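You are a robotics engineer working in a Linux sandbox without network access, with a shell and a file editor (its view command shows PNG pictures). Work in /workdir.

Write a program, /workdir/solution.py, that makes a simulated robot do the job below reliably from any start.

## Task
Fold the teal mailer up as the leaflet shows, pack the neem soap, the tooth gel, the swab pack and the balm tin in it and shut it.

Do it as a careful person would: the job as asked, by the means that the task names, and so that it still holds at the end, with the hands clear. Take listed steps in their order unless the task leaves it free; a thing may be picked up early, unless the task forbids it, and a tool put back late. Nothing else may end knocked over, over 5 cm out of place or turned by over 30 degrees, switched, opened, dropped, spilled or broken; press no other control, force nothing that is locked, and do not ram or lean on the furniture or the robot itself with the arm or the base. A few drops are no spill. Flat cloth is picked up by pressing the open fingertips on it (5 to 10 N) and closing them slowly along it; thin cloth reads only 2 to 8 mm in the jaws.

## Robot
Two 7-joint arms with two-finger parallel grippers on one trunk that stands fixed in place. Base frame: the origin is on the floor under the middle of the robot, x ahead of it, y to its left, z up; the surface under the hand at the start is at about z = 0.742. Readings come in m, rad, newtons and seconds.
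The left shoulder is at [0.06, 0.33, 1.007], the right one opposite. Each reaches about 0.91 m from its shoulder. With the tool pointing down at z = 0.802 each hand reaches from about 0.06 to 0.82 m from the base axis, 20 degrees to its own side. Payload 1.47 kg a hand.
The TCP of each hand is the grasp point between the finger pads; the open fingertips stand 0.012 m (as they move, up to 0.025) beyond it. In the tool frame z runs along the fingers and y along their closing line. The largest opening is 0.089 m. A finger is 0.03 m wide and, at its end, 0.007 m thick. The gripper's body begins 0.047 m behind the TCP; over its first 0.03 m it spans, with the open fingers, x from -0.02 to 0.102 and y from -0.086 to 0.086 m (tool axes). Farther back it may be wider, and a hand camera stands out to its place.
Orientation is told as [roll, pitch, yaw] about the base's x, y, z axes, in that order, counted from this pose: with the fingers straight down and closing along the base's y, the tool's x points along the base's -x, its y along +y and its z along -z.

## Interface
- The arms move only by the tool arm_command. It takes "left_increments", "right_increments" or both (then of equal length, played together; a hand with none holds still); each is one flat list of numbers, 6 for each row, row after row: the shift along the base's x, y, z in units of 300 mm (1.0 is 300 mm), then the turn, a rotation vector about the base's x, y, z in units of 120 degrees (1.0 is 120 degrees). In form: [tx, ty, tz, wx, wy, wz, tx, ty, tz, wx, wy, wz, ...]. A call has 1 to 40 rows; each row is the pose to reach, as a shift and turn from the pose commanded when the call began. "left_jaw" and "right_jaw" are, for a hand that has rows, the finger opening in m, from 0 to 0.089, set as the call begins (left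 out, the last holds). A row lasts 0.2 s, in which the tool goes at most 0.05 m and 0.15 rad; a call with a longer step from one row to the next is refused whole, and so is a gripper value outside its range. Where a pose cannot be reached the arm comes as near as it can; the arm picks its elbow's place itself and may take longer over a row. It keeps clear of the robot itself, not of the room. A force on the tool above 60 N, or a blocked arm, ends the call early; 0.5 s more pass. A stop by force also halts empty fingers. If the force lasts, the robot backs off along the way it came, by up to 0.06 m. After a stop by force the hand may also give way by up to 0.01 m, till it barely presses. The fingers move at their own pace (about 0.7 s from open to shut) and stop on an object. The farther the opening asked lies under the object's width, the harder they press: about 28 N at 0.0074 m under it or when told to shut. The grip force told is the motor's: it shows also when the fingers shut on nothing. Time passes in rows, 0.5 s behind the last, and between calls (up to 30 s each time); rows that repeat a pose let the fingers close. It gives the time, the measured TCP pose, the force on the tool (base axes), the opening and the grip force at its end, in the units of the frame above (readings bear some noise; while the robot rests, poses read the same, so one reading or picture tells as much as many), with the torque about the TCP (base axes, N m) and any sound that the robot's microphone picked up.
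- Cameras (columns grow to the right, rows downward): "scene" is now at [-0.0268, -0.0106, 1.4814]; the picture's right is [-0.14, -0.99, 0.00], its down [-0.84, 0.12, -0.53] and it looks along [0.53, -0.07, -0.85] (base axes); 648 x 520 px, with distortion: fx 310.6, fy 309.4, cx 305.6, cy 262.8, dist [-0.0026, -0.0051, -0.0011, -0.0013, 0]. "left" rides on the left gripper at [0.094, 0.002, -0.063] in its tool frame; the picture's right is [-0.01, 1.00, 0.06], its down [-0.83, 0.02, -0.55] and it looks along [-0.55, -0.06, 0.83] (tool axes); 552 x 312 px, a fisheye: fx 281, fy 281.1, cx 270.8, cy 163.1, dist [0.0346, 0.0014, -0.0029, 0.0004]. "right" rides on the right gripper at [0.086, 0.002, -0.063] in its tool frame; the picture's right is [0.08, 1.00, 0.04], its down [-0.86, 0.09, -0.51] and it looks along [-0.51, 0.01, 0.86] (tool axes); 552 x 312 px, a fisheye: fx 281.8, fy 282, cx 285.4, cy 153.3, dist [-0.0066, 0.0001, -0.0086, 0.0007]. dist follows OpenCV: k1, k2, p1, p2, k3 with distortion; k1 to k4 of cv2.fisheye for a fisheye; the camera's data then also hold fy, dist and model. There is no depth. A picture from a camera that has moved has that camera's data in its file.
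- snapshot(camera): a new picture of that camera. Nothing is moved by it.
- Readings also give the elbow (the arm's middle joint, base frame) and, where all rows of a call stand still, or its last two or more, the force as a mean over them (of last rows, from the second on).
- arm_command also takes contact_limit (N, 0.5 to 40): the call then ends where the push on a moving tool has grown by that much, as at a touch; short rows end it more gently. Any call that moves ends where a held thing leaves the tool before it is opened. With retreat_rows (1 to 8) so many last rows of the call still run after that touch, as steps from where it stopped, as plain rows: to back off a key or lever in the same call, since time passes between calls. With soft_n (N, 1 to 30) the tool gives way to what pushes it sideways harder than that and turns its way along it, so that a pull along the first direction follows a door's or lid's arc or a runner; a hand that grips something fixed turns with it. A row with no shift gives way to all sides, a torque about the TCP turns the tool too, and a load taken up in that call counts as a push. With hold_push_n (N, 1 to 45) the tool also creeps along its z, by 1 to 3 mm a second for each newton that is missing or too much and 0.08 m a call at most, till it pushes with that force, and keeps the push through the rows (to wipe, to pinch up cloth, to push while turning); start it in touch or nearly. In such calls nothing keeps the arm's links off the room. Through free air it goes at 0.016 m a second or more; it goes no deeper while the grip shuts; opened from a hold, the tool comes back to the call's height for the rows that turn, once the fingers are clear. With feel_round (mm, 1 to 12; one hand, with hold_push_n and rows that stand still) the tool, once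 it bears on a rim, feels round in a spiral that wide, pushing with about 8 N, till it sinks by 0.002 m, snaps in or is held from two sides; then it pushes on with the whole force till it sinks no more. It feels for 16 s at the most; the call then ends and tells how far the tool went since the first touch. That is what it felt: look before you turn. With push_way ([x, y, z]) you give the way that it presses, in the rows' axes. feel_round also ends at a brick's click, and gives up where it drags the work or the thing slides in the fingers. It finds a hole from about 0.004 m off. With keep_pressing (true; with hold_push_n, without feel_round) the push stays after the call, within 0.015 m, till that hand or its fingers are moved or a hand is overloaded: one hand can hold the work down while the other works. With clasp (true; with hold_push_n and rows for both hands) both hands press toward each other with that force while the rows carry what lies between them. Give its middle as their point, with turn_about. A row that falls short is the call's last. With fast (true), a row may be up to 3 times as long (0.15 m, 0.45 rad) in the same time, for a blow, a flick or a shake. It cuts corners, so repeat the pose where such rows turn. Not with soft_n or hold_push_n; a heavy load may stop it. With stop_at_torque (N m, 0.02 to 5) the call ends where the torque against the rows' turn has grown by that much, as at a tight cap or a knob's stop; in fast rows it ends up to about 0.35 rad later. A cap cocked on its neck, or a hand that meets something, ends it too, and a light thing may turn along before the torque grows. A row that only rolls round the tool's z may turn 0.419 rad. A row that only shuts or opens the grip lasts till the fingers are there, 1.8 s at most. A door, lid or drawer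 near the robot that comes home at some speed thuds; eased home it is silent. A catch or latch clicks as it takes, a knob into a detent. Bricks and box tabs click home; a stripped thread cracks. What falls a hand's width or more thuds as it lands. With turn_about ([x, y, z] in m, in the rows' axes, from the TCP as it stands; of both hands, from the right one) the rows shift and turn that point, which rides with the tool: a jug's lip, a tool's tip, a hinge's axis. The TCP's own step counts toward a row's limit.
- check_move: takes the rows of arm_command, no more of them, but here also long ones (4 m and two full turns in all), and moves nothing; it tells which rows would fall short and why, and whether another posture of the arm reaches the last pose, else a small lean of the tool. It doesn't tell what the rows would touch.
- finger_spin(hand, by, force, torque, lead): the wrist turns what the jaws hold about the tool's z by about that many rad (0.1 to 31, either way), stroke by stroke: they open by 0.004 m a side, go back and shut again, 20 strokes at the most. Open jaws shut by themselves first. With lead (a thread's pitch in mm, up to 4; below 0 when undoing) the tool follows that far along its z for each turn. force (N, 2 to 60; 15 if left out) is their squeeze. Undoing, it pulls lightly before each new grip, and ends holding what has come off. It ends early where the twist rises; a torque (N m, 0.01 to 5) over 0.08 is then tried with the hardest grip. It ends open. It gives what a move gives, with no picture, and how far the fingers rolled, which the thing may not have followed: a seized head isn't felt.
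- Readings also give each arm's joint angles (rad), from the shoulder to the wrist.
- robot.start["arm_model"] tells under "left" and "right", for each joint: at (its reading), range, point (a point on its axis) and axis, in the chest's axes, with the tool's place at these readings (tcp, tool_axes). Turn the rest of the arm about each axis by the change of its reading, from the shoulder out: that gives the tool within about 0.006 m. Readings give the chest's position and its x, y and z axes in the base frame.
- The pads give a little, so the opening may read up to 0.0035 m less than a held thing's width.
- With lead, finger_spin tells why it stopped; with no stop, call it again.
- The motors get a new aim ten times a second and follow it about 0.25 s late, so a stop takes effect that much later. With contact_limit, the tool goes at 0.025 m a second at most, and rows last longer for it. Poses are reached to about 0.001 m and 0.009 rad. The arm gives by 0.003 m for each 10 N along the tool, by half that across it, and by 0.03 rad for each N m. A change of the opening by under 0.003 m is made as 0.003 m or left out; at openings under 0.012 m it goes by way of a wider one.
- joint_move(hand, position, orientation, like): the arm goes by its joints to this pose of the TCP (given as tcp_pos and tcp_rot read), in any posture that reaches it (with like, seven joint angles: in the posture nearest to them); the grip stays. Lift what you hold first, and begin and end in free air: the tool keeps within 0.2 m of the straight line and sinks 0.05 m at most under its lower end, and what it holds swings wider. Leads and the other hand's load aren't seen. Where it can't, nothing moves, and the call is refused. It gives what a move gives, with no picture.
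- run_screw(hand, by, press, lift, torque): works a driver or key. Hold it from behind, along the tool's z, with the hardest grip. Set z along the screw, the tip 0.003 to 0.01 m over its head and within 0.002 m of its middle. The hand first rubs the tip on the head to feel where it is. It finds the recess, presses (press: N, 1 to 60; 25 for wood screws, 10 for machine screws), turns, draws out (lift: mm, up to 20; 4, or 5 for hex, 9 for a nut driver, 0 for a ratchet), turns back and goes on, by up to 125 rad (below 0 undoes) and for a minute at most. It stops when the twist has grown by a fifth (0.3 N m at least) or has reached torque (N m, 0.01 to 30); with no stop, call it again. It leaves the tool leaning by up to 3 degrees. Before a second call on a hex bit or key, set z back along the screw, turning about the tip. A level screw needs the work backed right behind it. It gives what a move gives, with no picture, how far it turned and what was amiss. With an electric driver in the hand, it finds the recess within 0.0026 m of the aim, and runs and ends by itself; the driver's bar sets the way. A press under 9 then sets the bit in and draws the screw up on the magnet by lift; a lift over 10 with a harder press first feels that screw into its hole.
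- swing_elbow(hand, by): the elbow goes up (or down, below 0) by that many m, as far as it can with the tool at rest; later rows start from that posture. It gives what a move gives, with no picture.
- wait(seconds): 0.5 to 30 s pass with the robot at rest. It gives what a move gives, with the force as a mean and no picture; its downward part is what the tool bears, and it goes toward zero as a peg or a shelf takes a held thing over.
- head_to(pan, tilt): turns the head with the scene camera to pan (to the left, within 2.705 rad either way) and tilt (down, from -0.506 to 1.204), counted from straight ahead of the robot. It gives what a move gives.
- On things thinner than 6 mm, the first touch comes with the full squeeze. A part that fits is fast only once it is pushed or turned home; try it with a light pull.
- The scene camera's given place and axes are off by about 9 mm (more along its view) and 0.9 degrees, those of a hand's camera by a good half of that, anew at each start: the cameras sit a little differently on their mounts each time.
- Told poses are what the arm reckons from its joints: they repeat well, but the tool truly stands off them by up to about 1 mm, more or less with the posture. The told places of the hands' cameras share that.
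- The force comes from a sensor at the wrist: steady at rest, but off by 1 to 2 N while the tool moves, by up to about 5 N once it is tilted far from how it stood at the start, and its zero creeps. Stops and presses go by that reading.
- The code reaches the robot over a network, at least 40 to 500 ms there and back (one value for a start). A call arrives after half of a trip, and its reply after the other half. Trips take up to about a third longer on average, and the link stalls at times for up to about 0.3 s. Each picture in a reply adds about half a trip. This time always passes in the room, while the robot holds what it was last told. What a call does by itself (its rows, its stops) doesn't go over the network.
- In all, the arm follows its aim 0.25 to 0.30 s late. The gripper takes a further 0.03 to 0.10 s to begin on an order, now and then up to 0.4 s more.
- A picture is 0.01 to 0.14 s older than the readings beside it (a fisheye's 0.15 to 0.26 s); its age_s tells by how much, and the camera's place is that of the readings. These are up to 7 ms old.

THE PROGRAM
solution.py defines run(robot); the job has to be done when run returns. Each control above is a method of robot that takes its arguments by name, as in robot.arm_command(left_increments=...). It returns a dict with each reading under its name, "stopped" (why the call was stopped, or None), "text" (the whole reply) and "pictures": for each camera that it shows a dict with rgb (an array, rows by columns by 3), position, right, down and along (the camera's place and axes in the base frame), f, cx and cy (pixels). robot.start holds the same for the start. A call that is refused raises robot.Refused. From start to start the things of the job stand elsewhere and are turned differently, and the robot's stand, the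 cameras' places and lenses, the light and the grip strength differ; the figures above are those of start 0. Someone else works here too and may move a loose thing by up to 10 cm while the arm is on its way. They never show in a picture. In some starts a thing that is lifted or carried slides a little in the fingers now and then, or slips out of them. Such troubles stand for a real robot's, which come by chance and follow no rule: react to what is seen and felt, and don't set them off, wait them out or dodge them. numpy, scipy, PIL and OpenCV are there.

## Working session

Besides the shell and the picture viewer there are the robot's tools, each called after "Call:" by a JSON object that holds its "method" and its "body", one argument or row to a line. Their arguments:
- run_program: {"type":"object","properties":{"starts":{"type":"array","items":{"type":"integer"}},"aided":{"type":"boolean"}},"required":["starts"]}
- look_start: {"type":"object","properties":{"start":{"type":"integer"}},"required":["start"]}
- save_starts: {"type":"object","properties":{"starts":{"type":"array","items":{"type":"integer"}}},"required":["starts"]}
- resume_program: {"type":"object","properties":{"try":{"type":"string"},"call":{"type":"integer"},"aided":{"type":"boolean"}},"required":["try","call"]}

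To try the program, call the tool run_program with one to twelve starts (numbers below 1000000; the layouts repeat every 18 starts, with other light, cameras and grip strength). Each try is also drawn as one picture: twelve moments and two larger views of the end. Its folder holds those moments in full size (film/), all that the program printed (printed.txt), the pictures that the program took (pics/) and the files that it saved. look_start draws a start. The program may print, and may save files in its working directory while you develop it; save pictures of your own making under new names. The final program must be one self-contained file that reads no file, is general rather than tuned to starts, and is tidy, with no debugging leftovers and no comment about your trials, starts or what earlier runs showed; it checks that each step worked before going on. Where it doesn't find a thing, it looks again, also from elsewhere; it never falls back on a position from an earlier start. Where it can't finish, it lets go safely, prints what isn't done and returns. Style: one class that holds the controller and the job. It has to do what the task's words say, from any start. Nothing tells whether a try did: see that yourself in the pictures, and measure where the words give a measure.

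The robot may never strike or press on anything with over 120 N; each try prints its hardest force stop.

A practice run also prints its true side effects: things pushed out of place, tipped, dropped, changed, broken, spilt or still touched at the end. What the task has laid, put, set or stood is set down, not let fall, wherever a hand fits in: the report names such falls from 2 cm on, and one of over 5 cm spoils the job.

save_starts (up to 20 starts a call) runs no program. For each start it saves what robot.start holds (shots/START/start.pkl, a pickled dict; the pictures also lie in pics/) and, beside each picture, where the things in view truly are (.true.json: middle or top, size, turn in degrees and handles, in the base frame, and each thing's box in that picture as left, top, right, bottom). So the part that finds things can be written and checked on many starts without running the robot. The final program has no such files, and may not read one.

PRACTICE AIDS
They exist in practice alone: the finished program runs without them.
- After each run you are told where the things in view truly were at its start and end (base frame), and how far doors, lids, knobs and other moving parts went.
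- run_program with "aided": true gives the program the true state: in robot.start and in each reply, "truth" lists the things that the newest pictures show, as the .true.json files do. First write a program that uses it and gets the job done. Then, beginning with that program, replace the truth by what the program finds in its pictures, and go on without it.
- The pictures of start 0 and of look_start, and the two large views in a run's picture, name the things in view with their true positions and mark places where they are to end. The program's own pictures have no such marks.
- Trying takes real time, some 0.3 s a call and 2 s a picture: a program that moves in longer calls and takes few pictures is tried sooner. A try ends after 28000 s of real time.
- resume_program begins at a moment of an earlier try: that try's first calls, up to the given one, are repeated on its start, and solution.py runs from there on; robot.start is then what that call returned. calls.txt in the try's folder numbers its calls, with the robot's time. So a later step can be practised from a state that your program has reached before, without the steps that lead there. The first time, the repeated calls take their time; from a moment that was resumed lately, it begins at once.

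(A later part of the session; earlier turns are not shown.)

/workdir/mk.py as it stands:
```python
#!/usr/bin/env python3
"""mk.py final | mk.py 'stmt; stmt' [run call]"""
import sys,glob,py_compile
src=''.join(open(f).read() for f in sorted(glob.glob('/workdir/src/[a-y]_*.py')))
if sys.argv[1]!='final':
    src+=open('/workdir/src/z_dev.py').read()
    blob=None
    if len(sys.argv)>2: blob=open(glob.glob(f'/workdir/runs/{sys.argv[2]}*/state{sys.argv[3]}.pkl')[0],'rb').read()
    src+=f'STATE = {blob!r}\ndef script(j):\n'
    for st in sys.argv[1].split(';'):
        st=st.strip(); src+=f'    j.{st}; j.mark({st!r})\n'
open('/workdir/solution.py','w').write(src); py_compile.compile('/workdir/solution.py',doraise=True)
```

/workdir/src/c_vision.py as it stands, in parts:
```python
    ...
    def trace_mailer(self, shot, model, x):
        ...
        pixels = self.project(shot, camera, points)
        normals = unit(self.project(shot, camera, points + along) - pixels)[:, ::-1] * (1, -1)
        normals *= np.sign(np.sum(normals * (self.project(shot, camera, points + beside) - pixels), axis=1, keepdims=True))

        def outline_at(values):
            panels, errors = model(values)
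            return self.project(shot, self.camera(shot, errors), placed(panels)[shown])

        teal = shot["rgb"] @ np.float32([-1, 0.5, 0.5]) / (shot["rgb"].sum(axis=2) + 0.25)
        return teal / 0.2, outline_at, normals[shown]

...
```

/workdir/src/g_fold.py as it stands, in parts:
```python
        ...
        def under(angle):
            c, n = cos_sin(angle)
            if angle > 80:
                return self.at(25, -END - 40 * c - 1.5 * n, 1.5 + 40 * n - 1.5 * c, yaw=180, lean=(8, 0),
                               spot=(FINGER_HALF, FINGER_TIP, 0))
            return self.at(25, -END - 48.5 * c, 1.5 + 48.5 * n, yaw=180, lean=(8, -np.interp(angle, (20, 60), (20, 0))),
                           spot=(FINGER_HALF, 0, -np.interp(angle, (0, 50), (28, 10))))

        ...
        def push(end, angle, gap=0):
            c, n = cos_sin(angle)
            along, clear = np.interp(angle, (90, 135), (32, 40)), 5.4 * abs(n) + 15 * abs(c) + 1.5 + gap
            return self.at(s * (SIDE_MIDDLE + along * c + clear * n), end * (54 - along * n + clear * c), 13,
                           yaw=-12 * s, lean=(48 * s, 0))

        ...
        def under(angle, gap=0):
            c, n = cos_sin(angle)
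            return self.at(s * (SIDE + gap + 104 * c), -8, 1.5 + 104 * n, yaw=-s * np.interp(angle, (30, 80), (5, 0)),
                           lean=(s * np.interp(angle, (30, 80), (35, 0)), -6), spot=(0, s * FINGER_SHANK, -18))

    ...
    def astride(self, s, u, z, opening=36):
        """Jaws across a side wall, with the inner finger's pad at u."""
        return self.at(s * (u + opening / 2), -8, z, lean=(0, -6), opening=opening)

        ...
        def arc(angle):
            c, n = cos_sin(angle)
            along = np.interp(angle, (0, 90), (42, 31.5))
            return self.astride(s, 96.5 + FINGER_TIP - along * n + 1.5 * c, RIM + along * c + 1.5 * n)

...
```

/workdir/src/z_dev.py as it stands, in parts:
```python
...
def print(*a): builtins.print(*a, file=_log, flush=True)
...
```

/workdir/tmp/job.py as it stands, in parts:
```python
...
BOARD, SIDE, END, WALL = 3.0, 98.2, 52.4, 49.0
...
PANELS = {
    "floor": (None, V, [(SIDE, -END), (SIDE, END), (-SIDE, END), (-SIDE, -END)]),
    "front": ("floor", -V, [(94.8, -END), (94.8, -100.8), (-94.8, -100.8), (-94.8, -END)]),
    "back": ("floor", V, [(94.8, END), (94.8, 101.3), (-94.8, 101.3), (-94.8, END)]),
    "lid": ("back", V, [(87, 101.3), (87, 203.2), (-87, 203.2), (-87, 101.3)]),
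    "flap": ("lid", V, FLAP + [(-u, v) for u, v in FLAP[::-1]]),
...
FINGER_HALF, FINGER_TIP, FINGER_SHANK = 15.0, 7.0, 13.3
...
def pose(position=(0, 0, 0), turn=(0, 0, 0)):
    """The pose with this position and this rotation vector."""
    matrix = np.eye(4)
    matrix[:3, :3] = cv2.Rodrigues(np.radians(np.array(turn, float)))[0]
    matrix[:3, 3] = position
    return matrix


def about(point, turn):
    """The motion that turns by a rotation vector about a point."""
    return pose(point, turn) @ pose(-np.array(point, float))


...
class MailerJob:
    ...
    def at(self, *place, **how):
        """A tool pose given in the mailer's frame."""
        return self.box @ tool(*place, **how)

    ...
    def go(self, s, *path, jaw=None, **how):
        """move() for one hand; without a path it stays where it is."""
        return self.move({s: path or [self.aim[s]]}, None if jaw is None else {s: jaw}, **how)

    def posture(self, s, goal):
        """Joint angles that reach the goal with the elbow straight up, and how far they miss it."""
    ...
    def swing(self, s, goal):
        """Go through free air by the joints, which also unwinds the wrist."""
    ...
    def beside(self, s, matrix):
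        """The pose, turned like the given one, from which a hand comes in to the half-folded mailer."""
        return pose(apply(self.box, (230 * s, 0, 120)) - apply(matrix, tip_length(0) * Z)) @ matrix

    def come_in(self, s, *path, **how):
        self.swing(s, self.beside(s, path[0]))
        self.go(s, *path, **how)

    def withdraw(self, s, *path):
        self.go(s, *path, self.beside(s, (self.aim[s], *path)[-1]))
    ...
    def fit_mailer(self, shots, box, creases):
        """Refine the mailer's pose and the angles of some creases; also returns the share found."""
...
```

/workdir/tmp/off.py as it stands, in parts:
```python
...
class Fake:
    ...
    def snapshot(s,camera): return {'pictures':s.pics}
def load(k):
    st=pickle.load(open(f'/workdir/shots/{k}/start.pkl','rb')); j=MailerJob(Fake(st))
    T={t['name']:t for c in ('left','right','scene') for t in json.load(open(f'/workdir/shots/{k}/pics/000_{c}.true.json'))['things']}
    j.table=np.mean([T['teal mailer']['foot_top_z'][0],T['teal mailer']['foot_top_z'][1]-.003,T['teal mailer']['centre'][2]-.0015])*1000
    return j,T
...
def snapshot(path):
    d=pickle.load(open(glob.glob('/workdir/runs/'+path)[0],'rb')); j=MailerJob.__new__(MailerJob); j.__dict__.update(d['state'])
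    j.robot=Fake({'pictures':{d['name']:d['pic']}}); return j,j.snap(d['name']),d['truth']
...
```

Call:
{"method": "resume_program", "body": {
  "try": "046_start5",
  "call": 184,
  "aided": true
}}

```text
start 5: the program ran to its end; ended at 554 s after 30 calls; force stops 0; side effects: parcel right inner is still touched; parcel left inner is still touched; picture: runs/047_start5/film.png
truly, at the start (base frame, m): teal mailer middle [0.532, 0.162, 0.747], turned 99.0 degrees; neem soap middle [0.429, 0.418, 0.755], turned -14.0 degrees; teal mailer inside top [0.528, 0.161, 0.748], turned 99.0 degrees; tooth gel middle [0.574, -0.222, 0.754], turned 90.0 degrees; swab pack middle [0.556, 0.424, 0.755], turned 175.0 degrees; balm tin middle [0.459, -0.089, 0.754], turned 12.0 degrees; teal mailer left back ear middle [0.476, 0.034, 0.747], turned to 0.0 degrees (shut 90.0, open 0.0); teal mailer left lid wing middle [0.397, 0.034, 0.747], turned to 0.0 degrees (shut 90.0, open 0.0); teal mailer left inner wall middle [0.561, -0.014, 0.747], turned to 0.0 degrees (shut 90.0, open 0.0); teal mailer left wall top middle [0.556, 0.013, 0.747], turned to 0.0 degrees (shut 90.0, open 0.0); teal mailer left outer wall middle [0.552, 0.041, 0.747], turned to -0.0 degrees (shut 90.0, open 0.0); teal mailer right lid wing middle [0.364, 0.24, 0.747], turned to 0.0 degrees (shut 90.0, open 0.0); teal mailer right back ear middle [0.438, 0.266, 0.747], turned to 0.0 degrees (shut 90.0, open 0.0); teal mailer back wall middle [0.456, 0.15, 0.747], turned to -0.0 degrees (shut 90.0, open 0.0); teal mailer lid middle [0.382, 0.137, 0.747], turned to -0.0 degrees (shut 90.0, open 0.0); teal mailer left front ear middle [0.626, 0.058, 0.747], turned to -0.0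 degrees (shut 90.0, open 0.0)
truly, at the end (base frame, m): teal mailer middle [0.471, 0.0, 0.747], turned -90.0 degrees; neem soap middle [0.429, 0.418, 0.755], turned -14.0 degrees; teal mailer inside top [0.475, 0.0, 0.748], turned -90.0 degrees; tooth gel middle [0.499, -0.33, 0.754], turned 90.0 degrees; swab pack middle [0.567, 0.439, 0.755], turned 175.0 degrees; balm tin middle [0.421, -0.417, 0.754], turned 12.0 degrees; teal mailer left inner wall middle [0.472, 0.109, 0.792], turned to 71.5 degrees (shut 90.0, open 0.0); teal mailer left front ear middle [0.441, 0.092, 0.771], turned to 99.4 degrees (shut 90.0, open 0.0); teal mailer right inner wall middle [0.471, -0.069, 0.806], turned to 12.5 degrees (shut 90.0, open 0.0); teal mailer left outer wall middle [0.472, 0.116, 0.764], turned to 43.9 degrees (shut 90.0, open 0.0); teal mailer right wall top middle [0.471, -0.095, 0.797], turned to 61.5 degrees (shut 90.0, open 0.0); teal mailer left wall top middle [0.473, 0.133, 0.784], turned to 53.3 degrees (shut 90.0, open 0.0); teal mailer left back ear middle [0.504, 0.09, 0.771], turned to 102.8 degrees (shut 90.0, open 0.0); teal mailer right outer wall middle [0.471, -0.098, 0.771], turned to 89.8 degrees (shut 90.0, open 0.0); teal mailer right front ear middle [0.44, -0.094, 0.771], turned to 90.0 degrees (shut 90.0, open 0.0); teal mailer right lid wing middle [0.53, -0.105, 0.848], turned to 1.3 degrees (shut 90.0, open 0.0)
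truly, parts that move: teal mailer left back ear turns from 90 (shut) to 0 (open) degrees: 0 at the start, -57.7 to 159.2 on the way, 102.8 at the end; teal mailer left lid wing turns from 90 (shut) to 0 (open) degrees: 0 at the start, 0 to 9.2 on the way, 9.2 at the end; teal mailer left inner wall turns from 90 (shut) to 0 (open) degrees: 0 at the start, 0 to 110.2 on the way, 71.5 at the end; teal mailer left wall top turns from 90 (shut) to 0 (open) degrees: 0 at the start, -0.2 to 85.3 on the way, 53.3 at the end; teal mailer left outer wall turns from 90 (shut) to 0 (open) degrees: -0 at the start, -0.1 to 90.1 on the way, 43.9 at the end; teal mailer right lid wing turns from 90 (shut) to 0 (open) degrees: 0 at the start, 0 to 4.3 on the way, 1.3 at the end; teal mailer right back ear turns from 90 (shut) to 0 (open) degrees: 0 at the start, -57.7 to 154.9 on the way, 89.9 at the end; teal mailer back wall turns from 90 (shut) to 0 (open) degrees: -0 at the start, -0 to 155.9 on the way, 85.6 at the end
```

```bash
cd /workdir; ./lg 047 | grep -v "^##"
```

```text
runs/047_start5
185 raise_side:921 L[-230,-0,119]F[0,-1,0]w0g18 M[-1,0,2]y0t0 BW=92 FW=87 Lfe=90 Rbe=90 Rfe=90
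186 raise_side:922 R[35,-53,37]F[0,-1,0]w3g19 M[1,0,20]y0t10 Row=8
187 raise_side:923 L[-196,-7,11]w0g18 M[1,0,20]y0t9 
188 raise_side:924 R[30,-53,25]F[5,-2,7]w3g20 M[0,1,2]y0t0 Lbe=93 Liw=6 Low=13 Lwt=7 Row=1
189 raise_side:925 L[-129,-6,86]w0g18 M[1,2,2]y-1t0 Low=74 Lwg=9
190 roll_side:938 L[-123,-7,92]w36g0 M[1,2,2]y-1t0 Low=90
191 roll_side:939 L[-88,-7,53]F[1,0,3]w36g0 M[1,2,2]y-1t0 Lbe=90 Liw=29 Lwt=70
192 roll_side:940 L[-90,-8,18]F[1,0,2]w36g0 M[1,2,2]y-1t0 Liw=77 Low=88 Lwt=74
193 latch:943 L[-92,-8,13]F[-1,-1,5]w18g2 M[1,2,2]y0t0 Liw=95
194 latch:944 L[-96,-8,12]F[1,-3,10]w10g19 M[1,2,2]y0t0 Liw=110 Low=90 Lwt=70
195 latch:945 L[-96,-7,12]F[0,0,3]w9g19 M[0,2,2]y0t0 
196 latch:946 L[-96,-7,12]F[-3,-4,13]w9g19 M[0,2,2]y0t0 
197 press_top:949 L[-94,-8,11]F[2,0,-1]w25g1 M[0,2,2]y0t0 Liw=102 Lwt=65
198 press_top:950 L[-95,-8,64]w24g0 M[0,1,2]y0t0 Lbe=88 Liw=66 Low=60 Lwt=42
199 press_top:951 L[-94,-8,60]F[1,0,0]w0g16 M[0,1,2]y0t0 Liw=70 Low=51 Lwt=43
200 press_top:952 L[-90,-8,54]F[3,-11,30]w0g16 R[30,-52,25]F[2,0,5]w3g19 M[0,2,2]y0t0 Lbe=97 Liw=79 Low=55
201 press_top:953 L[-95,-8,64]F[1,0,0]w0g17 M[0,2,2]y0t0 Lbe=89 Liw=68 Low=50
202 take_side:960 L[-95,-8,65]F[1,0,0]w30g0 M[0,2,2]y0t0 Liw=64 Lwt=40
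203 take_side:961 L[-102,-6,35]F[-11,-3,23]w51g16 M[0,2,2]y0t0 Lbe=109 Lfe=108 Liw=35 Low=48 Lwt=85
204 take_side:962 L[-94,-6,24]F[0,-1,8]w33g12 M[0,2,2]y0t0 Lbe=102 Lfe=98 Liw=69 Low=45 Lwt=55
205 take_side:963 L[-94,-6,24]F[0,-3,12]w33g11 M[0,2,2]y0t0 
206 leave_front:884 R[29,-53,26]F[1,0,-1]w30g0 M[0,2,2]y0t0 
207 withdraw:258 R[229,0,119]F[1,0,-1]w30g0 M[0,2,2]y0t0 BW=86
208 raise_side:921 R[230,0,119]F[1,0,-1]w30g0 M[0,2,2]y0t0 
209 raise_side:922 L[-99,-6,24]F[1,0,6]w33g12 M[-1,2,15]y0t8 Lbe=93 Lfe=88 Liw=71 Low=43
210 raise_side:923 R[195,-6,11]F[1,0,-1]w0g18 M[-1,2,14]y0t7 Lfe=84
211 raise_side:924 L[-96,-6,22]F[-3,0,11]w34g11 M[0,2,2]y0t0 Lbe=98 Lfe=94 Lwt=54 Riw=6 Row=13 Rwt=7
212 raise_side:925 L[-95,-5,21]F[0,0,9]w34g11 R[130,-6,85]F[2,-1,0]w0g18 NEARr2.0|0.8|-1.6|2.3|1.0|1.0|3.0 M[0,1,2]y0t0 Lbe=103 Lfe=99 Riw=7 Row=72
213 roll_side:938 R[123,-7,92]F[1,-1,-1]w36g0 NEARr2.0|0.8|-1.6|2.3|0.9|1.0|3.0 M[0,1,2]y0t0 Row=88
214 roll_side:939 R[89,-7,63]F[0,0,2]w36g0 NEARr1.9|0.7|-1.4|2.3|0.9|0.9|3.1 M[0,1,2]y0t0 Riw=13 Row=90 Rwt=61 right hand out of reach, approached as far as the arm can: row 8 (row 8: the arm would meet the other arm; sho
FAILED the right hand fell short of its aim ['           ~~~~~~~~~^^^^^^^^^^^^^^^^^^^^^^^^^^^^^^^^^^^^^^^^^^^^^^^^^^^^^^^^^^^^^^^^^^^^^^', '    stopped = self.call("arm_command", **options)', '    try: return super().call(control,
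```

```bash
cd /workdir; sed -n '/def front_grip/,$p' src/g_fold.py; ls runs/047_start5/film; grep -n "189\|190" runs/047_start5/calls.txt
```

```text
    def front_grip(self, s, z):
        """A hand's pose astride the front wall, leaning out of the other hand's way."""
        return self.box @ about((0, -END, BOARD / 2), 3 * U) @ tool(30 * s, -END, z, yaw=-90 * s, lean=(35 * s, 0))

    def take_front(self, s):
        self.come_in(s, self.front_grip(s, 70), jaw=36)
        self.go(s, self.front_grip(s, 26), step=20)
        self.go(s, jaw=0, hold=3)
        if not 1 < self.opening(s) < 2 * BOARD:
            raise RuntimeError("the front wall is not in the jaws")
        self.go(s, self.front_grip(s, 24))

    def leave_front(self, s):
        self.go(s, self.front_grip(s, 26), jaw=30, hold=2)
        self.withdraw(s, self.front_grip(s, 80))

    def carry_back(self, s):
        lifted = self.front_grip(s, 29)
        self.box = self.upright_frame(max(self.bench()[0, 3], min(self.edge(0) + 190, 470)), 0)
        self.go(s, lifted, self.front_grip(s, 29), self.front_grip(s, 24), step=20)

    def fold_ears(self, s):
        """One hand holds the front wall; the other pushes its side's two ears round."""
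        def push(end, angle, gap=0):
            c, n = cos_sin(angle)
            along, clear = np.interp(angle, (90, 135), (32, 40)), 5.4 * abs(n) + 15 * abs(c) + 1.5 + gap
            return self.at(s * (SIDE_MIDDLE + along * c + clear * n), end * (54 - along * n + clear * c), 13,
                           yaw=-12 * s, lean=(48 * s, 0))

        def behind_wing(u, gap):
            return self.at(u * s, END + 17 + gap, 105, yaw=-12 * s, lean=(48 * s, 0))

        self.swing(s, self.beside(s, push(1, 0)))
        for end in (-1, 1):
            self.go(s, self.shifted(push(end, -30, 15), u=65 * s), push(end, -30, 10), jaw=0)
            self.go(s, *(push(end, angle) for angle in range(-30, 151, 15)), push(end, 157 + 2 * end), hold=DWELL)
            self.go(s, *(push(end, angle) for angle in range(120, 59, -20)), self.shifted(push(end, 60), u=50 * s))
        self.go(s, behind_wing(170, 25), behind_wing(105, 25))
        self.go(s, behind_wing(105, -10), step=10, hold=3)
        self.withdraw(s, behind_wing(105, 25), behind_wing(190, 25))
        self.angles.update({("front ear", s): 90, ("back ear", s): 90})

    def raise_side(self, s):
        """The other hand, which holds the mailer, tips it so that a finger gets under this side and lifts it."""
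        def under(angle, gap=0):
            c, n = cos_sin(angle)
            return self.at(s * (SIDE + gap + 104 * c), -8, 1.5 + 104 * n, yaw=-s * np.interp(angle, (30, 80), (5, 0)),
                           lean=(s * np.interp(angle, (30, 80), (35, 0)), -6), spot=(0, s * FINGER_SHANK, -18))

        held = self.aim[-s]
        self.swing(s, self.beside(s, under(20)))
        self.go(-s, self.box @ about(-100 * s * U, -10 * s * V) @ np.linalg.inv(self.box) @ pose(2 * Z) @ held)
        self.go(s, under(18, 22), under(18, -2), jaw=0, step=20, hold=2)
        self.go(-s, pose(-2 * Z) @ held, step=4, hold=2)
        self.go(s, *map(under, range(20, 81, 5)), hold=1)

    def astride(self, s, u, z, opening=36):
        """Jaws across a side wall, with the inner finger's pad at u."""
        return self.at(s * (u + opening / 2), -8, z, lean=(0, -6), opening=opening)

    def roll_side(self, s):
        """Roll the inner wall over the ears with one finger while the other backs the outer wall."""
        def arc(angle):
            c, n = cos_sin(angle)
            along = np.interp(angle, (0, 90), (42, 31.5))
            return self.astride(s, 96.5 + FINGER_TIP - along * n + 1.5 * c, RIM + along * c + 1.5 * n)

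        self.go(s, arc(0), jaw=36, hold=3)
        self.go(s, *map(arc, range(10, 91, 10)), hold=2)
        self.go(s, self.astride(s, 72, 46), self.astride(s, 73, 18), step=5, hold=2)

    def latch(self, s, z=8, out=2, up=4):
        self.go(s, self.astride(s, 82, 12, 18), jaw=18, hold=3)
        self.go(s, self.astride(s, INSIDE_U + out, z, 10), jaw=0, hold=4)
        self.go(s, self.astride(s, INSIDE_U + out, z + up, 10), hold=4)
        self.go(s, self.astride(s, INSIDE_U, z - 2, 10), hold=10)

    def press_top(self, s):
        self.go(s, self.astride(s, INSIDE_U, 12, 10), jaw=24, hold=3)
        self.go(s, self.astride(s, INSIDE_U, 64, 10))
        self.go(s, self.astride(s, INSIDE_U, 60, 10), jaw=0, hold=3)
        self.go(s, self.astride(s, INSIDE_U, 38, 10), step=3, hold=5)
        self.go(s, self.astride(s, INSIDE_U, 64, 10))
        self.angles.update({(name, s): 90 for name in ("outer", "top", "inner", "front ear", "back ear")})

    def side_grip(self, s, z):
        return self.astride(s, INSIDE_U, z, 10)

    def take_side(self, s):
        self.go(s, self.side_grip(s, 65), jaw=30, hold=2)
        self.go(s, self.side_grip(s, 20), step=15)
        self.go(s, jaw=0, hold=3)
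        self.go(s, self.side_grip(s, 18))

    def leave_side(self, s):
        self.go(s, self.side_grip(s, 20), jaw=30, hold=2)
        self.withdraw(s, self.side_grip(s, 75))
00_277s.png
01_293s.png
02_310s.png
03_349s.png
04_368s.png
05_388s.png
06_412s.png
07_433s.png
08_457s.png
09_508s.png
10_539s.png
11_554s.png
189:189 490.3 s arm_command
190:190 492.0 s arm_command
```

```bash
cd /workdir
cat > tmp/k1.py <<'E'
import sys; sys.path.insert(0,'tmp')
from off import *
j,T=load(5)
for x in (440,490):
  j.box=pose((x,0,j.table),-90*Z)
  for s in (1,):
    for yaw in (0,10,20,30):
        o=[]
        for u,z,l in ((230,120,35),(230,120,0),(218,11,35),(160,75,14),(125,90,0),(95,12,0)):
            q,m=j.posture(s,j.at(s*u,-8,z,yaw=-s*yaw,lean=(s*l,-6))); o.append(f'{q[6]:.2f}/{m:.0f}')
        print(x,s,yaw,o)
E
python tmp/k1.py
```

```text
440 1 0 ['2.48/0', '-2.83/0', '2.12/0', '-3.05/4', '-2.55/0', '-2.44/0']
440 1 10 ['2.66/0', '-2.66/0', '2.30/0', '-2.95/0', '-2.37/0', '-2.26/0']
440 1 20 ['2.83/0', '-2.48/0', '2.47/0', '-2.78/0', '-2.20/0', '-2.09/0']
440 1 30 ['3.01/0', '-2.31/0', '2.64/0', '-2.60/0', '-2.02/0', '-1.91/0']
490 1 0 ['2.49/0', '-2.87/0', '2.19/0', '3.05/4', '-2.61/0', '-2.52/0']
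490 1 10 ['2.67/0', '-2.70/0', '2.36/0', '-2.99/0', '-2.44/0', '-2.34/0']
490 1 20 ['2.84/0', '-2.52/0', '2.54/0', '-2.81/0', '-2.26/0', '-2.17/0']
490 1 30 ['3.02/0', '-2.35/0', '2.71/0', '-2.64/0', '-2.09/0', '-1.99/0']
```

```bash
cd /workdir
python - <<'E'
p='src/g_fold.py'; s=open(p).read()
def rep(a,b):
    global s
    assert a in s,a; s=s.replace(a,b)
a=s.index("            return self.at(s * (SIDE + gap + 104 * c)"); b=s.index("    def astride")
s=s[:a]+'''            return self.at(s * (SIDE + gap + 103.5 * c), -3, 1.5 + 103.5 * n, yaw=-90 * s,
                           lean=(s * np.interp(angle, (30, 80), (35, 5)), 0),
                           spot=(FINGER_HALF, 0, -np.interp(angle, (15, 40), (8, 15))))

        held = self.aim[-s]
        self.swing(s, self.beside(s, under(20)))
        self.go(-s, self.box @ about(-100 * s * U, -9 * s * V) @ np.linalg.inv(self.box) @ pose(2 * Z) @ held)
        self.go(s, under(16, 20), under(16, -3), jaw=0, step=20, hold=2)
        self.go(-s, pose(-2 * Z) @ held, step=4, hold=2)
        self.go(s, *map(under, range(20, 106, 5)), hold=2)
        self.go(s, *map(under, range(90, 39, -10)), under(40, 30))

'''+s[b:]
rep("        self.go(s, arc(0), jaw=36, hold=3)\n","""        self.go(s, self.astride(s, 200, 62), jaw=36)
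        self.go(s, self.astride(s, 167, 62), self.astride(s, 137, 85), arc(0), step=15, hold=2)
""")
a=s.index("        def behind_wing"); b=s.index("        self.swing(s, self.beside(s, push(1, 0)))")
s=s[:a]+s[b:]
a=s.index("        self.go(s, behind_wing(170, 25)"); b=s.index("    def raise_side")
s=s[:a]+'''        self.withdraw(s)
        self.angles.update({("front ear", s): 90, ("back ear", s): 90})

    def right_back(self, s):
        """Nudge the back wall, which the ears' folding has pushed out, to just short of upright."""
        def behind_wing(u, gap):
            return self.at(u * s, END + 17 + gap, 105, yaw=-12 * s, lean=(48 * s, 0))

        self.come_in(s, behind_wing(190, 25), behind_wing(100, 25), jaw=0)
        self.go(s, behind_wing(100, 0), step=6, hold=3)
        self.withdraw(s, behind_wing(100, 25), behind_wing(190, 25))

'''+s[b:]
open(p,'w').write(s)
E
cp runs/046_start5/state184.pkl runs/046_start5/state181.pkl
./mk.py 'withdraw(-1); right_back(-1); raise_side(-1); roll_side(-1); latch(-1); press_top(-1); take_side(-1); leave_front(1); raise_side(1); roll_side(1); latch(1); press_top(1); leave_side(-1); withdraw(1); locate()' 046 181
```

```text
(no output)
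```

Call:
{"method": "resume_program", "body": {
  "try": "046_start5",
  "call": 181,
  "aided": true
}}

```text
start 5: the simulator could not run this start; take another
```

```bash
cd /workdir; ./lg | grep -v "^##" | sed -E 's/ M\[-?[0-2],-?[0-2],[23]\]y-?[01]t0//'
```

```text
runs/047_start5
185 raise_side:921 L[-230,-0,119]F[0,-1,0]w0g18 BW=92 FW=87 Lfe=90 Rbe=90 Rfe=90
186 raise_side:922 R[35,-53,37]F[0,-1,0]w3g19 M[1,0,20]y0t10 Row=8
187 raise_side:923 L[-196,-7,11]w0g18 M[1,0,20]y0t9 
188 raise_side:924 R[30,-53,25]F[5,-2,7]w3g20 Lbe=93 Liw=6 Low=13 Lwt=7 Row=1
189 raise_side:925 L[-129,-6,86]w0g18 Low=74 Lwg=9
190 roll_side:938 L[-123,-7,92]w36g0 Low=90
191 roll_side:939 L[-88,-7,53]F[1,0,3]w36g0 Lbe=90 Liw=29 Lwt=70
192 roll_side:940 L[-90,-8,18]F[1,0,2]w36g0 Liw=77 Low=88 Lwt=74
193 latch:943 L[-92,-8,13]F[-1,-1,5]w18g2 Liw=95
194 latch:944 L[-96,-8,12]F[1,-3,10]w10g19 Liw=110 Low=90 Lwt=70
195 latch:945 L[-96,-7,12]F[0,0,3]w9g19 
196 latch:946 L[-96,-7,12]F[-3,-4,13]w9g19 
197 press_top:949 L[-94,-8,11]F[2,0,-1]w25g1 Liw=102 Lwt=65
198 press_top:950 L[-95,-8,64]w24g0 Lbe=88 Liw=66 Low=60 Lwt=42
199 press_top:951 L[-94,-8,60]F[1,0,0]w0g16 Liw=70 Low=51 Lwt=43
200 press_top:952 L[-90,-8,54]F[3,-11,30]w0g16 R[30,-52,25]F[2,0,5]w3g19 Lbe=97 Liw=79 Low=55
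201 press_top:953 L[-95,-8,64]F[1,0,0]w0g17 Lbe=89 Liw=68 Low=50
202 take_side:960 L[-95,-8,65]F[1,0,0]w30g0 Liw=64 Lwt=40
203 take_side:961 L[-102,-6,35]F[-11,-3,23]w51g16 Lbe=109 Lfe=108 Liw=35 Low=48 Lwt=85
204 take_side:962 L[-94,-6,24]F[0,-1,8]w33g12 Lbe=102 Lfe=98 Liw=69 Low=45 Lwt=55
205 take_side:963 L[-94,-6,24]F[0,-3,12]w33g11 
206 leave_front:884 R[29,-53,26]F[1,0,-1]w30g0 
207 withdraw:258 R[229,0,119]F[1,0,-1]w30g0 BW=86
208 raise_side:921 R[230,0,119]F[1,0,-1]w30g0 
209 raise_side:922 L[-99,-6,24]F[1,0,6]w33g12 M[-1,2,15]y0t8 Lbe=93 Lfe=88 Liw=71 Low=43
210 raise_side:923 R[195,-6,11]F[1,0,-1]w0g18 M[-1,2,14]y0t7 Lfe=84
211 raise_side:924 L[-96,-6,22]F[-3,0,11]w34g11 Lbe=98 Lfe=94 Lwt=54 Riw=6 Row=13 Rwt=7
212 raise_side:925 L[-95,-5,21]F[0,0,9]w34g11 R[130,-6,85]F[2,-1,0]w0g18 NEARr2.0|0.8|-1.6|2.3|1.0|1.0|3.0 Lbe=103 Lfe=99 Riw=7 Row=72
213 roll_side:938 R[123,-7,92]F[1,-1,-1]w36g0 NEARr2.0|0.8|-1.6|2.3|0.9|1.0|3.0 Row=88
214 roll_side:939 R[89,-7,63]F[0,0,2]w36g0 NEARr1.9|0.7|-1.4|2.3|0.9|0.9|3.1 Riw=13 Row=90 Rwt=61 right hand out of reach, approached as far as the arm can: row 8 (row 8: the arm would meet the other arm; sho
FAILED the right hand fell short of its aim ['           ~~~~~~~~~^^^^^^^^^^^^^^^^^^^^^^^^^^^^^^^^^^^^^^^^^^^^^^^^^^^^^^^^^^^^^^^^^^^^^^', '    stopped = self.call("arm_command", **options)', '    try: return super().call(control,
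```

```bash
cd /workdir; ./mk.py 'survey(); slide_to_brink(); fold_front(); fold_back(); take_front(-1); carry_back(-1); fold_ears(1); leave_front(-1); take_front(1); fold_ears(-1); right_back(-1); raise_side(-1); roll_side(-1); latch(-1); press_top(-1); take_side(-1); leave_front(1); raise_side(1); roll_side(1); latch(1); press_top(1); leave_side(-1); withdraw(1); locate()'
```

```text
(no output)
```

Call:
{"method": "run_program", "body": {
  "starts": [14,0],
  "aided": true
}}

```text
start 14: the program ran to its end; ended at 84 s after 57 calls; force stops 0; side effects: pc balm is still touched; picture: runs/049_start14/film.png
truly, at the start (base frame, m): teal mailer middle [0.453, -0.065, 0.732], turned -63.0 degrees; neem soap middle [0.355, -0.4, 0.741], turned -89.0 degrees; teal mailer inside top [0.457, -0.063, 0.734], turned -63.0 degrees; tooth gel middle [0.536, 0.314, 0.741], turned -144.0 degrees; swab pack middle [0.545, -0.289, 0.74], turned 166.0 degrees; balm tin middle [0.349, 0.164, 0.739], turned 13.0 degrees; teal mailer left back ear middle [0.468, 0.074, 0.732], turned to 0.0 degrees (shut 90.0, open 0.0); teal mailer right front ear middle [0.439, -0.204, 0.732], turned to -0.0 degrees (shut 90.0, open 0.0); teal mailer left inner wall middle [0.373, 0.094, 0.732], turned to 0.0 degrees (shut 90.0, open 0.0); teal mailer left wall top middle [0.385, 0.07, 0.732], turned to 0.0 degrees (shut 90.0, open 0.0); teal mailer left outer wall middle [0.398, 0.045, 0.732], turned to -0.0 degrees (shut 90.0, open 0.0); teal mailer left lid wing middle [0.543, 0.098, 0.732], turned to 0.0 degrees (shut 90.0, open 0.0); teal mailer right outer wall middle [0.509, -0.175, 0.732], turned to -0.0 degrees (shut 90.0, open 0.0); teal mailer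 right wall top middle [0.521, -0.199, 0.732], turned to 0.0 degrees (shut 90.0, open 0.0); teal mailer front wall middle [0.385, -0.099, 0.732], turned to -0.0 degrees (shut 90.0, open 0.0); teal mailer right inner wall middle [0.533, -0.224, 0.732], turned to 0.0 degrees (shut 90.0, open 0.0)
truly, at the end (base frame, m): teal mailer middle [0.453, -0.065, 0.732], turned -63.0 degrees; neem soap middle [0.412, -0.412, 0.741], turned -90.0 degrees; teal mailer inside top [0.457, -0.063, 0.734], turned -63.0 degrees; tooth gel middle [0.536, 0.314, 0.741], turned -144.0 degrees; swab pack middle [0.545, -0.289, 0.74], turned 166.0 degrees; balm tin middle [0.401, 0.18, 0.739], turned 13.0 degrees; teal mailer left inner wall middle [0.373, 0.094, 0.732], turned to -0.0 degrees (shut 90.0, open 0.0); teal mailer left wall top middle [0.385, 0.07, 0.732], turned to -0.0 degrees (shut 90.0, open 0.0); teal mailer left outer wall middle [0.398, 0.045, 0.732], turned to 0.0 degrees (shut 90.0, open 0.0); teal mailer left back ear middle [0.468, 0.074, 0.732], turned to 0.0 degrees (shut 90.0, open 0.0); teal mailer left front ear middle [0.333, 0.006, 0.732], turned to -0.0 degrees (shut 90.0, open 0.0); teal mailer left lid wing middle [0.543, 0.098, 0.732], turned to 0.0 degrees (shut 90.0, open 0.0); teal mailer back wall middle [0.522, -0.03, 0.732], turned to 0.0 degrees (shut 90.0, open 0.0); teal mailer front wall middle [0.385, -0.099, 0.732], turned to 0.0 degrees (shut 90.0, open 0.0); teal mailer lid middle [0.589, 0.004, 0.732], turned to -0.0 degrees (shut 90.0, open 0.0); teal mailer tuck flap middle [0.653, 0.036, 0.732], turned to -0.0 degrees (shut 90.0, open 0.0)
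truly, parts that move: teal mailer left back ear turns from 90 (shut) to 0 (open) degrees: 0 at the start, 0 to 0 on the way, 0 at the end; teal mailer right front ear turns from 90 (shut) to 0 (open) degrees: -0 at the start, -0 to -0 on the way, 0 at the end; teal mailer left inner wall turns from 90 (shut) to 0 (open) degrees: 0 at the start, 0 to 0 on the way, -0 at the end; teal mailer left wall top turns from 90 (shut) to 0 (open) degrees: 0 at the start, 0 to 0 on the way, -0 at the end; teal mailer left outer wall turns from 90 (shut) to 0 (open) degrees: -0 at the start, -0 to -0 on the way, 0 at the end; teal mailer left lid wing turns from 90 (shut) to 0 (open) degrees: 0 at the start, 0 to 0 on the way, 0 at the end; teal mailer right outer wall turns from 90 (shut) to 0 (open) degrees: -0 at the start, -0 to -0 on the way, -0 at the end; teal mailer right wall top turns from 90 (shut) to 0 (open) degrees: 0 at the start, 0 to 0 on the way, -0 at the end

start 0: the program ran to its end; ended at 345 s after 150 calls; force stops 0; side effects: parcel front is still touched; parcel left front ear is still touched; parcel right back ear is still touched; parcel left dust is still touched; picture: runs/049_start0/film.png
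truly, at the start (base frame, m): teal mailer middle [0.463, 0.013, 0.744], turned -100.0 degrees; neem soap middle [0.455, -0.401, 0.753], turned 117.0 degrees; teal mailer inside top [0.467, 0.012, 0.745], turned -100.0 degrees; tooth gel middle [0.404, 0.303, 0.753], turned -53.0 degrees; swab pack middle [0.54, -0.229, 0.751], turned -70.0 degrees; balm tin middle [0.566, 0.267, 0.752], turned 33.0 degrees; teal mailer right wall top middle [0.438, -0.136, 0.744], turned to 0.0 degrees (shut 90.0, open 0.0); teal mailer right inner wall middle [0.434, -0.163, 0.744], turned to 0.0 degrees (shut 90.0, open 0.0); teal mailer right outer wall middle [0.443, -0.109, 0.744], turned to 0.0 degrees (shut 90.0, open 0.0); teal mailer right back ear middle [0.518, -0.116, 0.744], turned to 0.0 degrees (shut 90.0, open 0.0); teal mailer right front ear middle [0.369, -0.091, 0.744], turned to -0.0 degrees (shut 90.0, open 0.0); teal mailer left front ear middle [0.408, 0.141, 0.744], turned to -0.0 degrees (shut 90.0, open 0.0); teal mailer left inner wall middle [0.493, 0.188, 0.744], turned to 0.0 degrees (shut 90.0, open 0.0); teal mailer left wall top middle [0.488, 0.161, 0.744], turned to 0.0 degrees (shut 90.0, open 0.0); teal mailer left outer wall middle [0.483, 0.134, 0.744], turned to 0.0 degrees (shut 90.0, open 0.0); teal mailer right lid wing middle [0.597, -0.116, 0.744], turned to 0.0 degrees (shut 90.0, open 0.0)
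truly, at the end (base frame, m): teal mailer middle [0.454, -0.024, 0.744], turned -91.0 degrees; neem soap middle [0.455, -0.401, 0.753], turned 117.0 degrees; teal mailer inside top [0.458, -0.024, 0.745], turned -91.0 degrees; tooth gel middle [0.424, 0.331, 0.753], turned -52.0 degrees; balm tin middle [0.565, 0.316, 0.752], turned 34.0 degrees; teal mailer left front ear middle [0.402, 0.094, 0.767], turned to 0.2 degrees (shut 90.0, open 0.0); teal mailer left outer wall middle [0.455, 0.099, 0.744], turned to 0.7 degrees (shut 90.0, open 0.0); teal mailer right lid wing middle [0.451, -0.129, 0.828], turned to 0.2 degrees (shut 90.0, open 0.0); teal mailer left lid wing middle [0.46, 0.078, 0.831], turned to -24.8 degrees (shut 90.0, open 0.0); teal mailer front wall middle [0.401, -0.024, 0.768], turned to 89.3 degrees (shut 90.0, open 0.0); teal mailer right outer wall middle [0.453, -0.147, 0.744], turned to 0.8 degrees (shut 90.0, open 0.0); teal mailer left wall top middle [0.455, 0.126, 0.745], turned to -0.2 degrees (shut 90.0, open 0.0); teal mailer right wall top middle [0.452, -0.175, 0.745], turned to 0.0 degrees (shut 90.0, open 0.0); teal mailer lid middle [0.452, -0.024, 0.827], turned to -19.3 degrees (shut 90.0, open 0.0); teal mailer right front ear middle [0.41, -0.139, 0.767], turned to 27.1 degrees (shut 90.0, open 0.0); teal mailer left inner wall middle [0.455, 0.154, 0.745], turned to 0.2 degrees (shut 90.0, open 0.0)
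truly, parts that move: teal mailer right wall top turns from 90 (shut) to 0 (open) degrees: 0 at the start, 0 to 0.1 on the way, 0 at the end; teal mailer right inner wall turns from 90 (shut) to 0 (open) degrees: 0 at the start, 0 to 0 on the way, 0 at the end; teal mailer right outer wall turns from 90 (shut) to 0 (open) degrees: 0 at the start, 0 to 1.1 on the way, 0.8 at the end; teal mailer right back ear turns from 90 (shut) to 0 (open) degrees: 0 at the start, -140 to 0 on the way, -140 at the end; teal mailer right front ear turns from 90 (shut) to 0 (open) degrees: -0 at the start, -22.6 to 46.5 on the way, 27.1 at the end; teal mailer left front ear turns from 90 (shut) to 0 (open) degrees: -0 at the start, -22.6 to 19 on the way, 0.2 at the end; teal mailer left inner wall turns from 90 (shut) to 0 (open) degrees: 0 at the start, 0 to 1.3 on the way, 0.2 at the end; teal mailer left wall top turns from 90 (shut) to 0 (open) degrees: 0 at the start, -0.2 to 4 on the way, -0.2 at the end
```

```bash
cd /workdir; ./lg 049_start14 | tail -9; ./lg 049_start0 | sed -n '/fold_front/,$p' | grep -v "^##" | sed -E 's/ M\[-?[0-2],-?[0-2],[23]\]y-?[01]t0//'
```

```text
49 park:698 R[291,-196,102]F[0,-1,0]w54g0 M[-1,0,1]y-0t0 
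50 find_goods:587 R[246,-253,238]F[0,-1,0]w54g0 M[-1,0,1]y-0t0 
53 pick:619 L[-254,9,94]w89g0 M[-1,0,1]y-0t0 
54 pick:620 L[-254,9,95]w89g0 M[-1,0,1]y-0t0 
  good 55 balm tin err [0.  0.6 0] 31.5 t0 size err [-1.3 -1.3  0. ] share 0.89
56 pick:636 L[-252,11,33]w60g0 M[-1,0,1]y-0t0 
57 pick:637 L[-251,11,17]w60g0 M[-1,0,1]y-0t0  stopped in row 7 (left hand): the force on the tool changed by as much as was asked; the commanded pose now li
FAILED a finger came down on something at the balm tin ['    ~~~~~~~~~~~~~~^^^^^^^^^^^^^', '    self.park(min(awkward, key=lambda name: self.parking_space(name, {})[cells[name]]), goods)', '  File "solution.py", line 693, in park'
## end call 57 t=84 {}
99 fold_front:803 L[6,10,106]w0g23 M[0,1,1]y-1t0 
100 fold_front:804 R[50,-125,89]w0g22 M[0,1,1]y-1t0 
101 fold_front:805 L[5,11,26]w0g22 R[20,-122,10]F[1,0,0]w0g22 M[0,1,1]y-1t0 
102 fold_front:806 L[6,7,5]F[-5,-5,28]w0g23 R[20,-120,-29]w0g22 M[0,1,1]y-1t0 
103 fold_front:807 L[6,9,5]F[-3,-2,26]w0g22 R[17,-32,25]F[3,-7,11]w0g22 M[1,4,1]y0t0 FW=144 Lfe=-20 Rfe=-20
104 fold_front:807 R[17,-32,25]F[2,-5,9]w0g22 M[1,4,1]y0t0 Lfe=-23 Rfe=-23
105 fold_front:808 R[24,-87,35]w0g22 M[1,4,1]y0t0 FW=84 Lfe=-8 Rfe=-8
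106 fold_front:809 L[4,10,106]w0g23 R[43,-98,115]w0g22 M[1,4,1]y0t0 
107 fold_front:810 R[433,-50,235]w0g22 M[1,4,1]y0t0 
108 fold_front:810 L[-367,-54,235]w0g23 M[1,4,1]y0t0 
  locate 109 [396.  32.] 0.6 [0.83, 0.83] err [-0.  0.] 0.6 {} M[0,0,1]y-1t0 
110 fold_back:837 L[28,-64,108]w0g23 M[0,0,1]y-1t0 
111 fold_back:838 L[28,-59,69]w40g0 M[0,0,1]y-1t0 
112 fold_back:839 L[28,-54,22]w40g0 M[0,0,1]y-1t0 
113 fold_back:840 L[28,-54,21]w3g25 M[0,0,1]y-1t0 
114 fold_back:842 L[9,-55,81]w3g25 M[-9,-1,51]y0t20 FW=82 Low=8 Lwt=4
115 fold_back:843 R[200,200,130]F[0,0,1]w0g22 M[-9,0,51]y0t20 
116 fold_back:844 R[62,227,32]F[0,-1,1]w0g22 M[-10,0,51]y0t20 
117 fold_back:845 L[28,-57,21]F[0,0,1]w3g25 M[0,-2,14]y0t14 FW=90 Rwg=2
118 fold_back:846 L[27,-57,21]w40g0 M[0,-2,14]y0t14 FW=84
119 fold_back:847 L[27,-57,76]w40g0 M[0,-2,14]y0t14 
120 fold_back:848 L[30,1,26]w0g22 M[-1,-3,14]y0t14 Low=1
121 fold_back:849 L[29,0,4]F[-5,-3,22]w0g22 NEARl0.4|0.4|0.4|2.4|1.1|0.1|-3.0 M[-1,-2,1]y0t0 BW=12 LID=9
122 fold_back:850 R[61,90,168]F[0,0,1]w0g22 M[-1,-2,1]y0t0 BW=73 LID=11 TUCK=2
123 fold_back:851 R[62,210,72]F[0,-1,1]w0g22 M[-1,-2,1]y0t0 BW=32 LID=1
124 fold_back:852 L[-149,-0,80]w0g23 NEARl-1.7|0.4|1.9|2.7|0.1|0.5|-3.0 M[-1,-2,1]y0t0 Lwt=1
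125 fold_back:853 L[-173,-0,28]w60g0 M[-1,-2,1]y0t0 
126 fold_back:854 L[-173,-1,10]F[1,-2,24]w62g7 M[-1,-2,1]y0t0 
  locate 127 [404.9   0] 0.1 [0, 0] err [ 1.9 -0] 0.1 {'back': 33} M[-1,-2,1]y-0t0 
128 fold_back:860 R[-14,33,34]F[0,2,2]w0g22 M[-1,-2,1]y-0t0 BW=129
129 fold_back:861 R[-15,27,21]F[1,7,14]w0g22 M[-1,-2,1]y-0t0 BW=148 Lbe=-27 Rbe=-27
130 fold_back:862 R[182,136,151]F[0,-1,1]w0g22 M[-1,-2,1]y-0t0 BW=85 Lbe=-9 Rbe=-9
  locate 131 [405.    0] -0.1 [0, 0] err [ 2.  -0] -0.1 {'back': 85} M[0,-2,1]y0t0 
132 fold_back:860 R[-14,33,35]F[0,1,3]w0g22 M[-4,11,1]y3t0 BW=139 TUCK=-1
133 fold_back:861 R[-16,28,19]F[1,7,16]w0g21 M[-4,11,1]y3t0 BW=159 LID=-6 Lbe=-67 Rbe=-67
134 fold_back:862 R[182,136,152]F[0,-1,1]w0g22 M[-4,11,1]y3t0 BW=94 Lbe=-32 Rbe=-32 Rwg=0
  locate 135 [417.6   4] 3.3 [0.71, 0.71] err [ 1.6 -0] 0.3 {'back': 94} M[-1,-2,1]y-0t0 
136 withdraw:258 L[-182,0,61]w59g0 M[-1,-2,1]y-0t0 LID=2 stopped in row 3 (left hand): the held thing left the tool; the commanded pose is now the measured one
137 withdraw:258 L[-232,-0,123]w59g0 R[192,112,152]F[0,-1,1]w0g22 M[-1,-2,1]y-0t0 
138 withdraw:258 R[229,-0,120]F[0,-1,2]w0g22 M[-1,-2,1]y-0t0 
139 come_in:254 L[-232,0,122]w59g0 M[52,-11,1]y-3t0 
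140 come_in:255 L[-29,-56,69]w36g0 M[52,-11,1]y-3t0 
141 take_front:877 L[-29,-53,25]w36g0 M[52,-11,1]y-3t0 
142 take_front:878 L[-29,-53,25]w3g25 M[47,0,1]y-0t0 FW=87 Lfe=-0
143 take_front:881 L[-29,-53,25]F[-1,-1,5]w3g25 M[47,0,1]y-0t0 
144 carry_back:890 L[-30,-53,25]F[-1,-1,5]w3g25 M[47,0,1]y0t0 
145 fold_ears:900 R[229,-0,120]F[0,-1,1]w0g22 M[47,0,1]y0t0 BW=91
146 fold_ears:902 R[109,-93,13]F[0,-1,1]w0g22 M[47,0,1]y0t0 
147 fold_ears:903 L[-34,-46,25]F[-5,6,2]w11g28 R[68,-23,10]F[5,-6,0]w0g22 M[19,32,1]y20t0 Lfe=19 Rfe=-2
148 fold_ears:904 L[-30,-51,24]F[-1,2,2]w3g25 R[172,-33,13]F[1,-2,1]w0g22 M[47,5,1]y2t0 Lfe=2 Rfe=46
149 fold_ears:902 L[-30,-54,24]F[-2,-1,4]w3g25 R[112,96,14]F[4,2,2]w0g22 M[48,0,1]y1t0 BW=94 Rbe=-140
150 fold_ears:903 L[-46,-67,18]F[-32,-19,6]w3g25 R[99,50,31]F[44,10,29]w0g21 M[24,-16,1]y-1t0 BW=133 FW=89 Lfe=0 Lwg=-25 stopped in row 39 (right hand): the arm was blocked; the commanded pose is now the measured one
FAILED stopped in row 39 (right hand): the arm was blocked; the commanded pose is now the measured one ['  File "solution.py", line 903, in fold_ears', '    ~~~~~~~^^^^^^^^^^^^^^^^^^^^^^^^^^^^^^^^^^^^^^^^^^^^^^^^^^^^^^^^^^^^^^^^^^
```

```bash
cd /workdir
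cat > tmp/v2.py <<'E'
import sys; sys.path.insert(0,'tmp')
from off import *
for p in sorted(glob.glob('runs/04[2569]*/s1[0-9][0-9]_scene.pkl')):
    j,sh,T=snapshot(p[5:])
    if not j.angles['front']: continue
    tb=[t for t in T if t['name']=='teal mailer'][0]
    o=p[5:]
    if j.angles['back']>50: j.angles['back ear',1]=j.angles['back ear',-1]=-14
    for cr in (['back'],[n for n in PANELS if j.angles[n]%90 and n not in('lid','flap')]):
        t=time.time(); b,a,share=j.fit_mailer([sh],j.box,cr)
        o+=f" | {b[:2,3]-np.array(tb['centre'][:2])*1000} {share:.2f} {[round(a[c]) for c in cr]} {time.time()-t:.1f}s"
    print(o)
E
python tmp/v2.py
```

```text
042_start5/s122_scene.pkl | [ 1.05 -0.53] 0.97 [0] 0.1s | [ 1.2  -0.46] 0.98 [82, -12, -10] 0.1s
042_start5/s147_scene.pkl | [ 1.35 -0.35] 0.90 [79] 0.1s | [ 2.45 -0.33] 0.96 [81, 79, -12, -6, -12, -6] 0.1s
042_start5/s167_scene.pkl | [ 0.57 -0.56] 0.87 [74] 0.1s | [ 1.72 -0.44] 0.91 [83, 74, 91, -14, -12, -6] 0.1s
045_start5/s140_scene.pkl | [ 1.85 -1.26] 0.86 [32] 0.1s | [ 2.65 -1.09] 0.94 [81, 31, -12, -13] 0.1s
045_start5/s144_scene.pkl | [ 0.56 -1.05] 0.95 [83] 0.1s | [ 2.26 -0.97] 0.95 [81, 84, -12, -8, -12, -7] 0.1s
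045_start5/s148_scene.pkl | [ 1.02 -0.77] 0.82 [91] 0.1s | [ 2.42 -0.74] 0.94 [81, 92, -12, -24, -13, -24] 0.1s
046_start5/s140_scene.pkl | [ 1.68 -1.01] 0.86 [32] 0.1s | [ 2.3  -0.97] 0.94 [81, 31, -12, -13] 0.1s
046_start5/s144_scene.pkl | [ 0.71 -0.82] 0.94 [85] 0.1s | [ 2.23 -0.78] 0.94 [81, 86, -11, -11, -13, -12] 0.1s
046_start5/s148_scene.pkl | [ 0.82 -0.18] 0.85 [92] 0.1s | [ 1.66 -0.22] 0.94 [81, 92, -11, -26, -12, -25] 0.1s
049_start0/s109_scene.pkl | [0.18 0.03] 0.83 [0] 0.1s | [0.39 0.09] 0.97 [80, -9, -8] 0.1s
049_start0/s127_scene.pkl | [ 1.9  -0.78] 0.80 [33] 0.1s | [ 2.16 -0.73] 0.93 [78, 33, -8, -8] 0.1s
049_start0/s131_scene.pkl | [ 1.06 -0.38] 0.81 [85] 0.1s | [ 1.82 -0.39] 0.95 [78, 85, -8, -11, -8, -10] 0.1s
049_start0/s135_scene.pkl | [ 1.35 -0.66] 0.70 [93] 0.1s | [ 1.84 -0.63] 0.84 [78, 94, -8, -16, -9, -19] 0.1s
```

```bash
cd /workdir; sed -i 's|/ (shot\["rgb"\].sum(axis=2) + 0.25)|/ (cv2.blur(shot["rgb"].sum(axis=2), (61, 61)) + 0.1)|' src/c_vision.py; python tmp/v2.py
```

```text
042_start5/s122_scene.pkl | [ 0.79 -0.41] 0.92 [0] 0.1s | [ 1.21 -0.4 ] 0.98 [82, -12, -12] 0.1s
042_start5/s147_scene.pkl | [ 1.08 -0.27] 0.88 [78] 0.1s | [ 1.71 -0.27] 0.96 [82, 79, -13, -5, -13, -5] 0.1s
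042_start5/s167_scene.pkl | [ 0.48 -0.49] 0.84 [73] 0.1s | [ 0.94 -0.44] 0.88 [83, 74, 82, -14, -13, -5] 0.1s
045_start5/s140_scene.pkl | [ 1.18 -1.51] 0.86 [33] 0.1s | [ 1.66 -1.3 ] 0.93 [81, 33, -14, -12] 0.1s
045_start5/s144_scene.pkl | [ 0.39 -1.32] 0.93 [83] 0.1s | [ 1.24 -1.15] 0.93 [82, 83, -13, -8, -12, -7] 0.1s
045_start5/s148_scene.pkl | [ 0.33 -1.03] 0.82 [91] 0.1s | [ 1.01 -0.8 ] 0.94 [81, 91, -13, -26, -12, -26] 0.1s
046_start5/s140_scene.pkl | [ 0.96 -1.31] 0.89 [33] 0.1s | [ 1.41 -1.2 ] 0.94 [81, 33, -13, -13] 0.1s
046_start5/s144_scene.pkl | [ 0.28 -0.99] 0.93 [85] 0.1s | [ 1.14 -0.94] 0.94 [82, 85, -13, -11, -13, -12] 0.1s
046_start5/s148_scene.pkl | [ 0.4  -0.36] 0.84 [91] 0.1s | [ 1.09 -0.31] 0.93 [81, 92, -12, -26, -13, -26] 0.1s
049_start0/s109_scene.pkl | [-0.23  0.07] 0.84 [1] 0.1s | [0.36 0.16] 0.97 [79, -9, -9] 0.1s
049_start0/s127_scene.pkl | [ 0.99 -0.89] 0.81 [35] 0.1s | [ 1.03 -0.87] 0.94 [79, 35, -10, -9] 0.1s
049_start0/s131_scene.pkl | [-0.36 -0.45] 0.82 [84] 0.1s | [ 0.39 -0.47] 0.94 [80, 84, -9, -10, -8, -10] 0.1s
049_start0/s135_scene.pkl | [ 0.32 -0.97] 0.70 [93] 0.1s | [ 0.65 -0.8 ] 0.93 [79, 93, -10, -29, -9, -29] 0.1s
```

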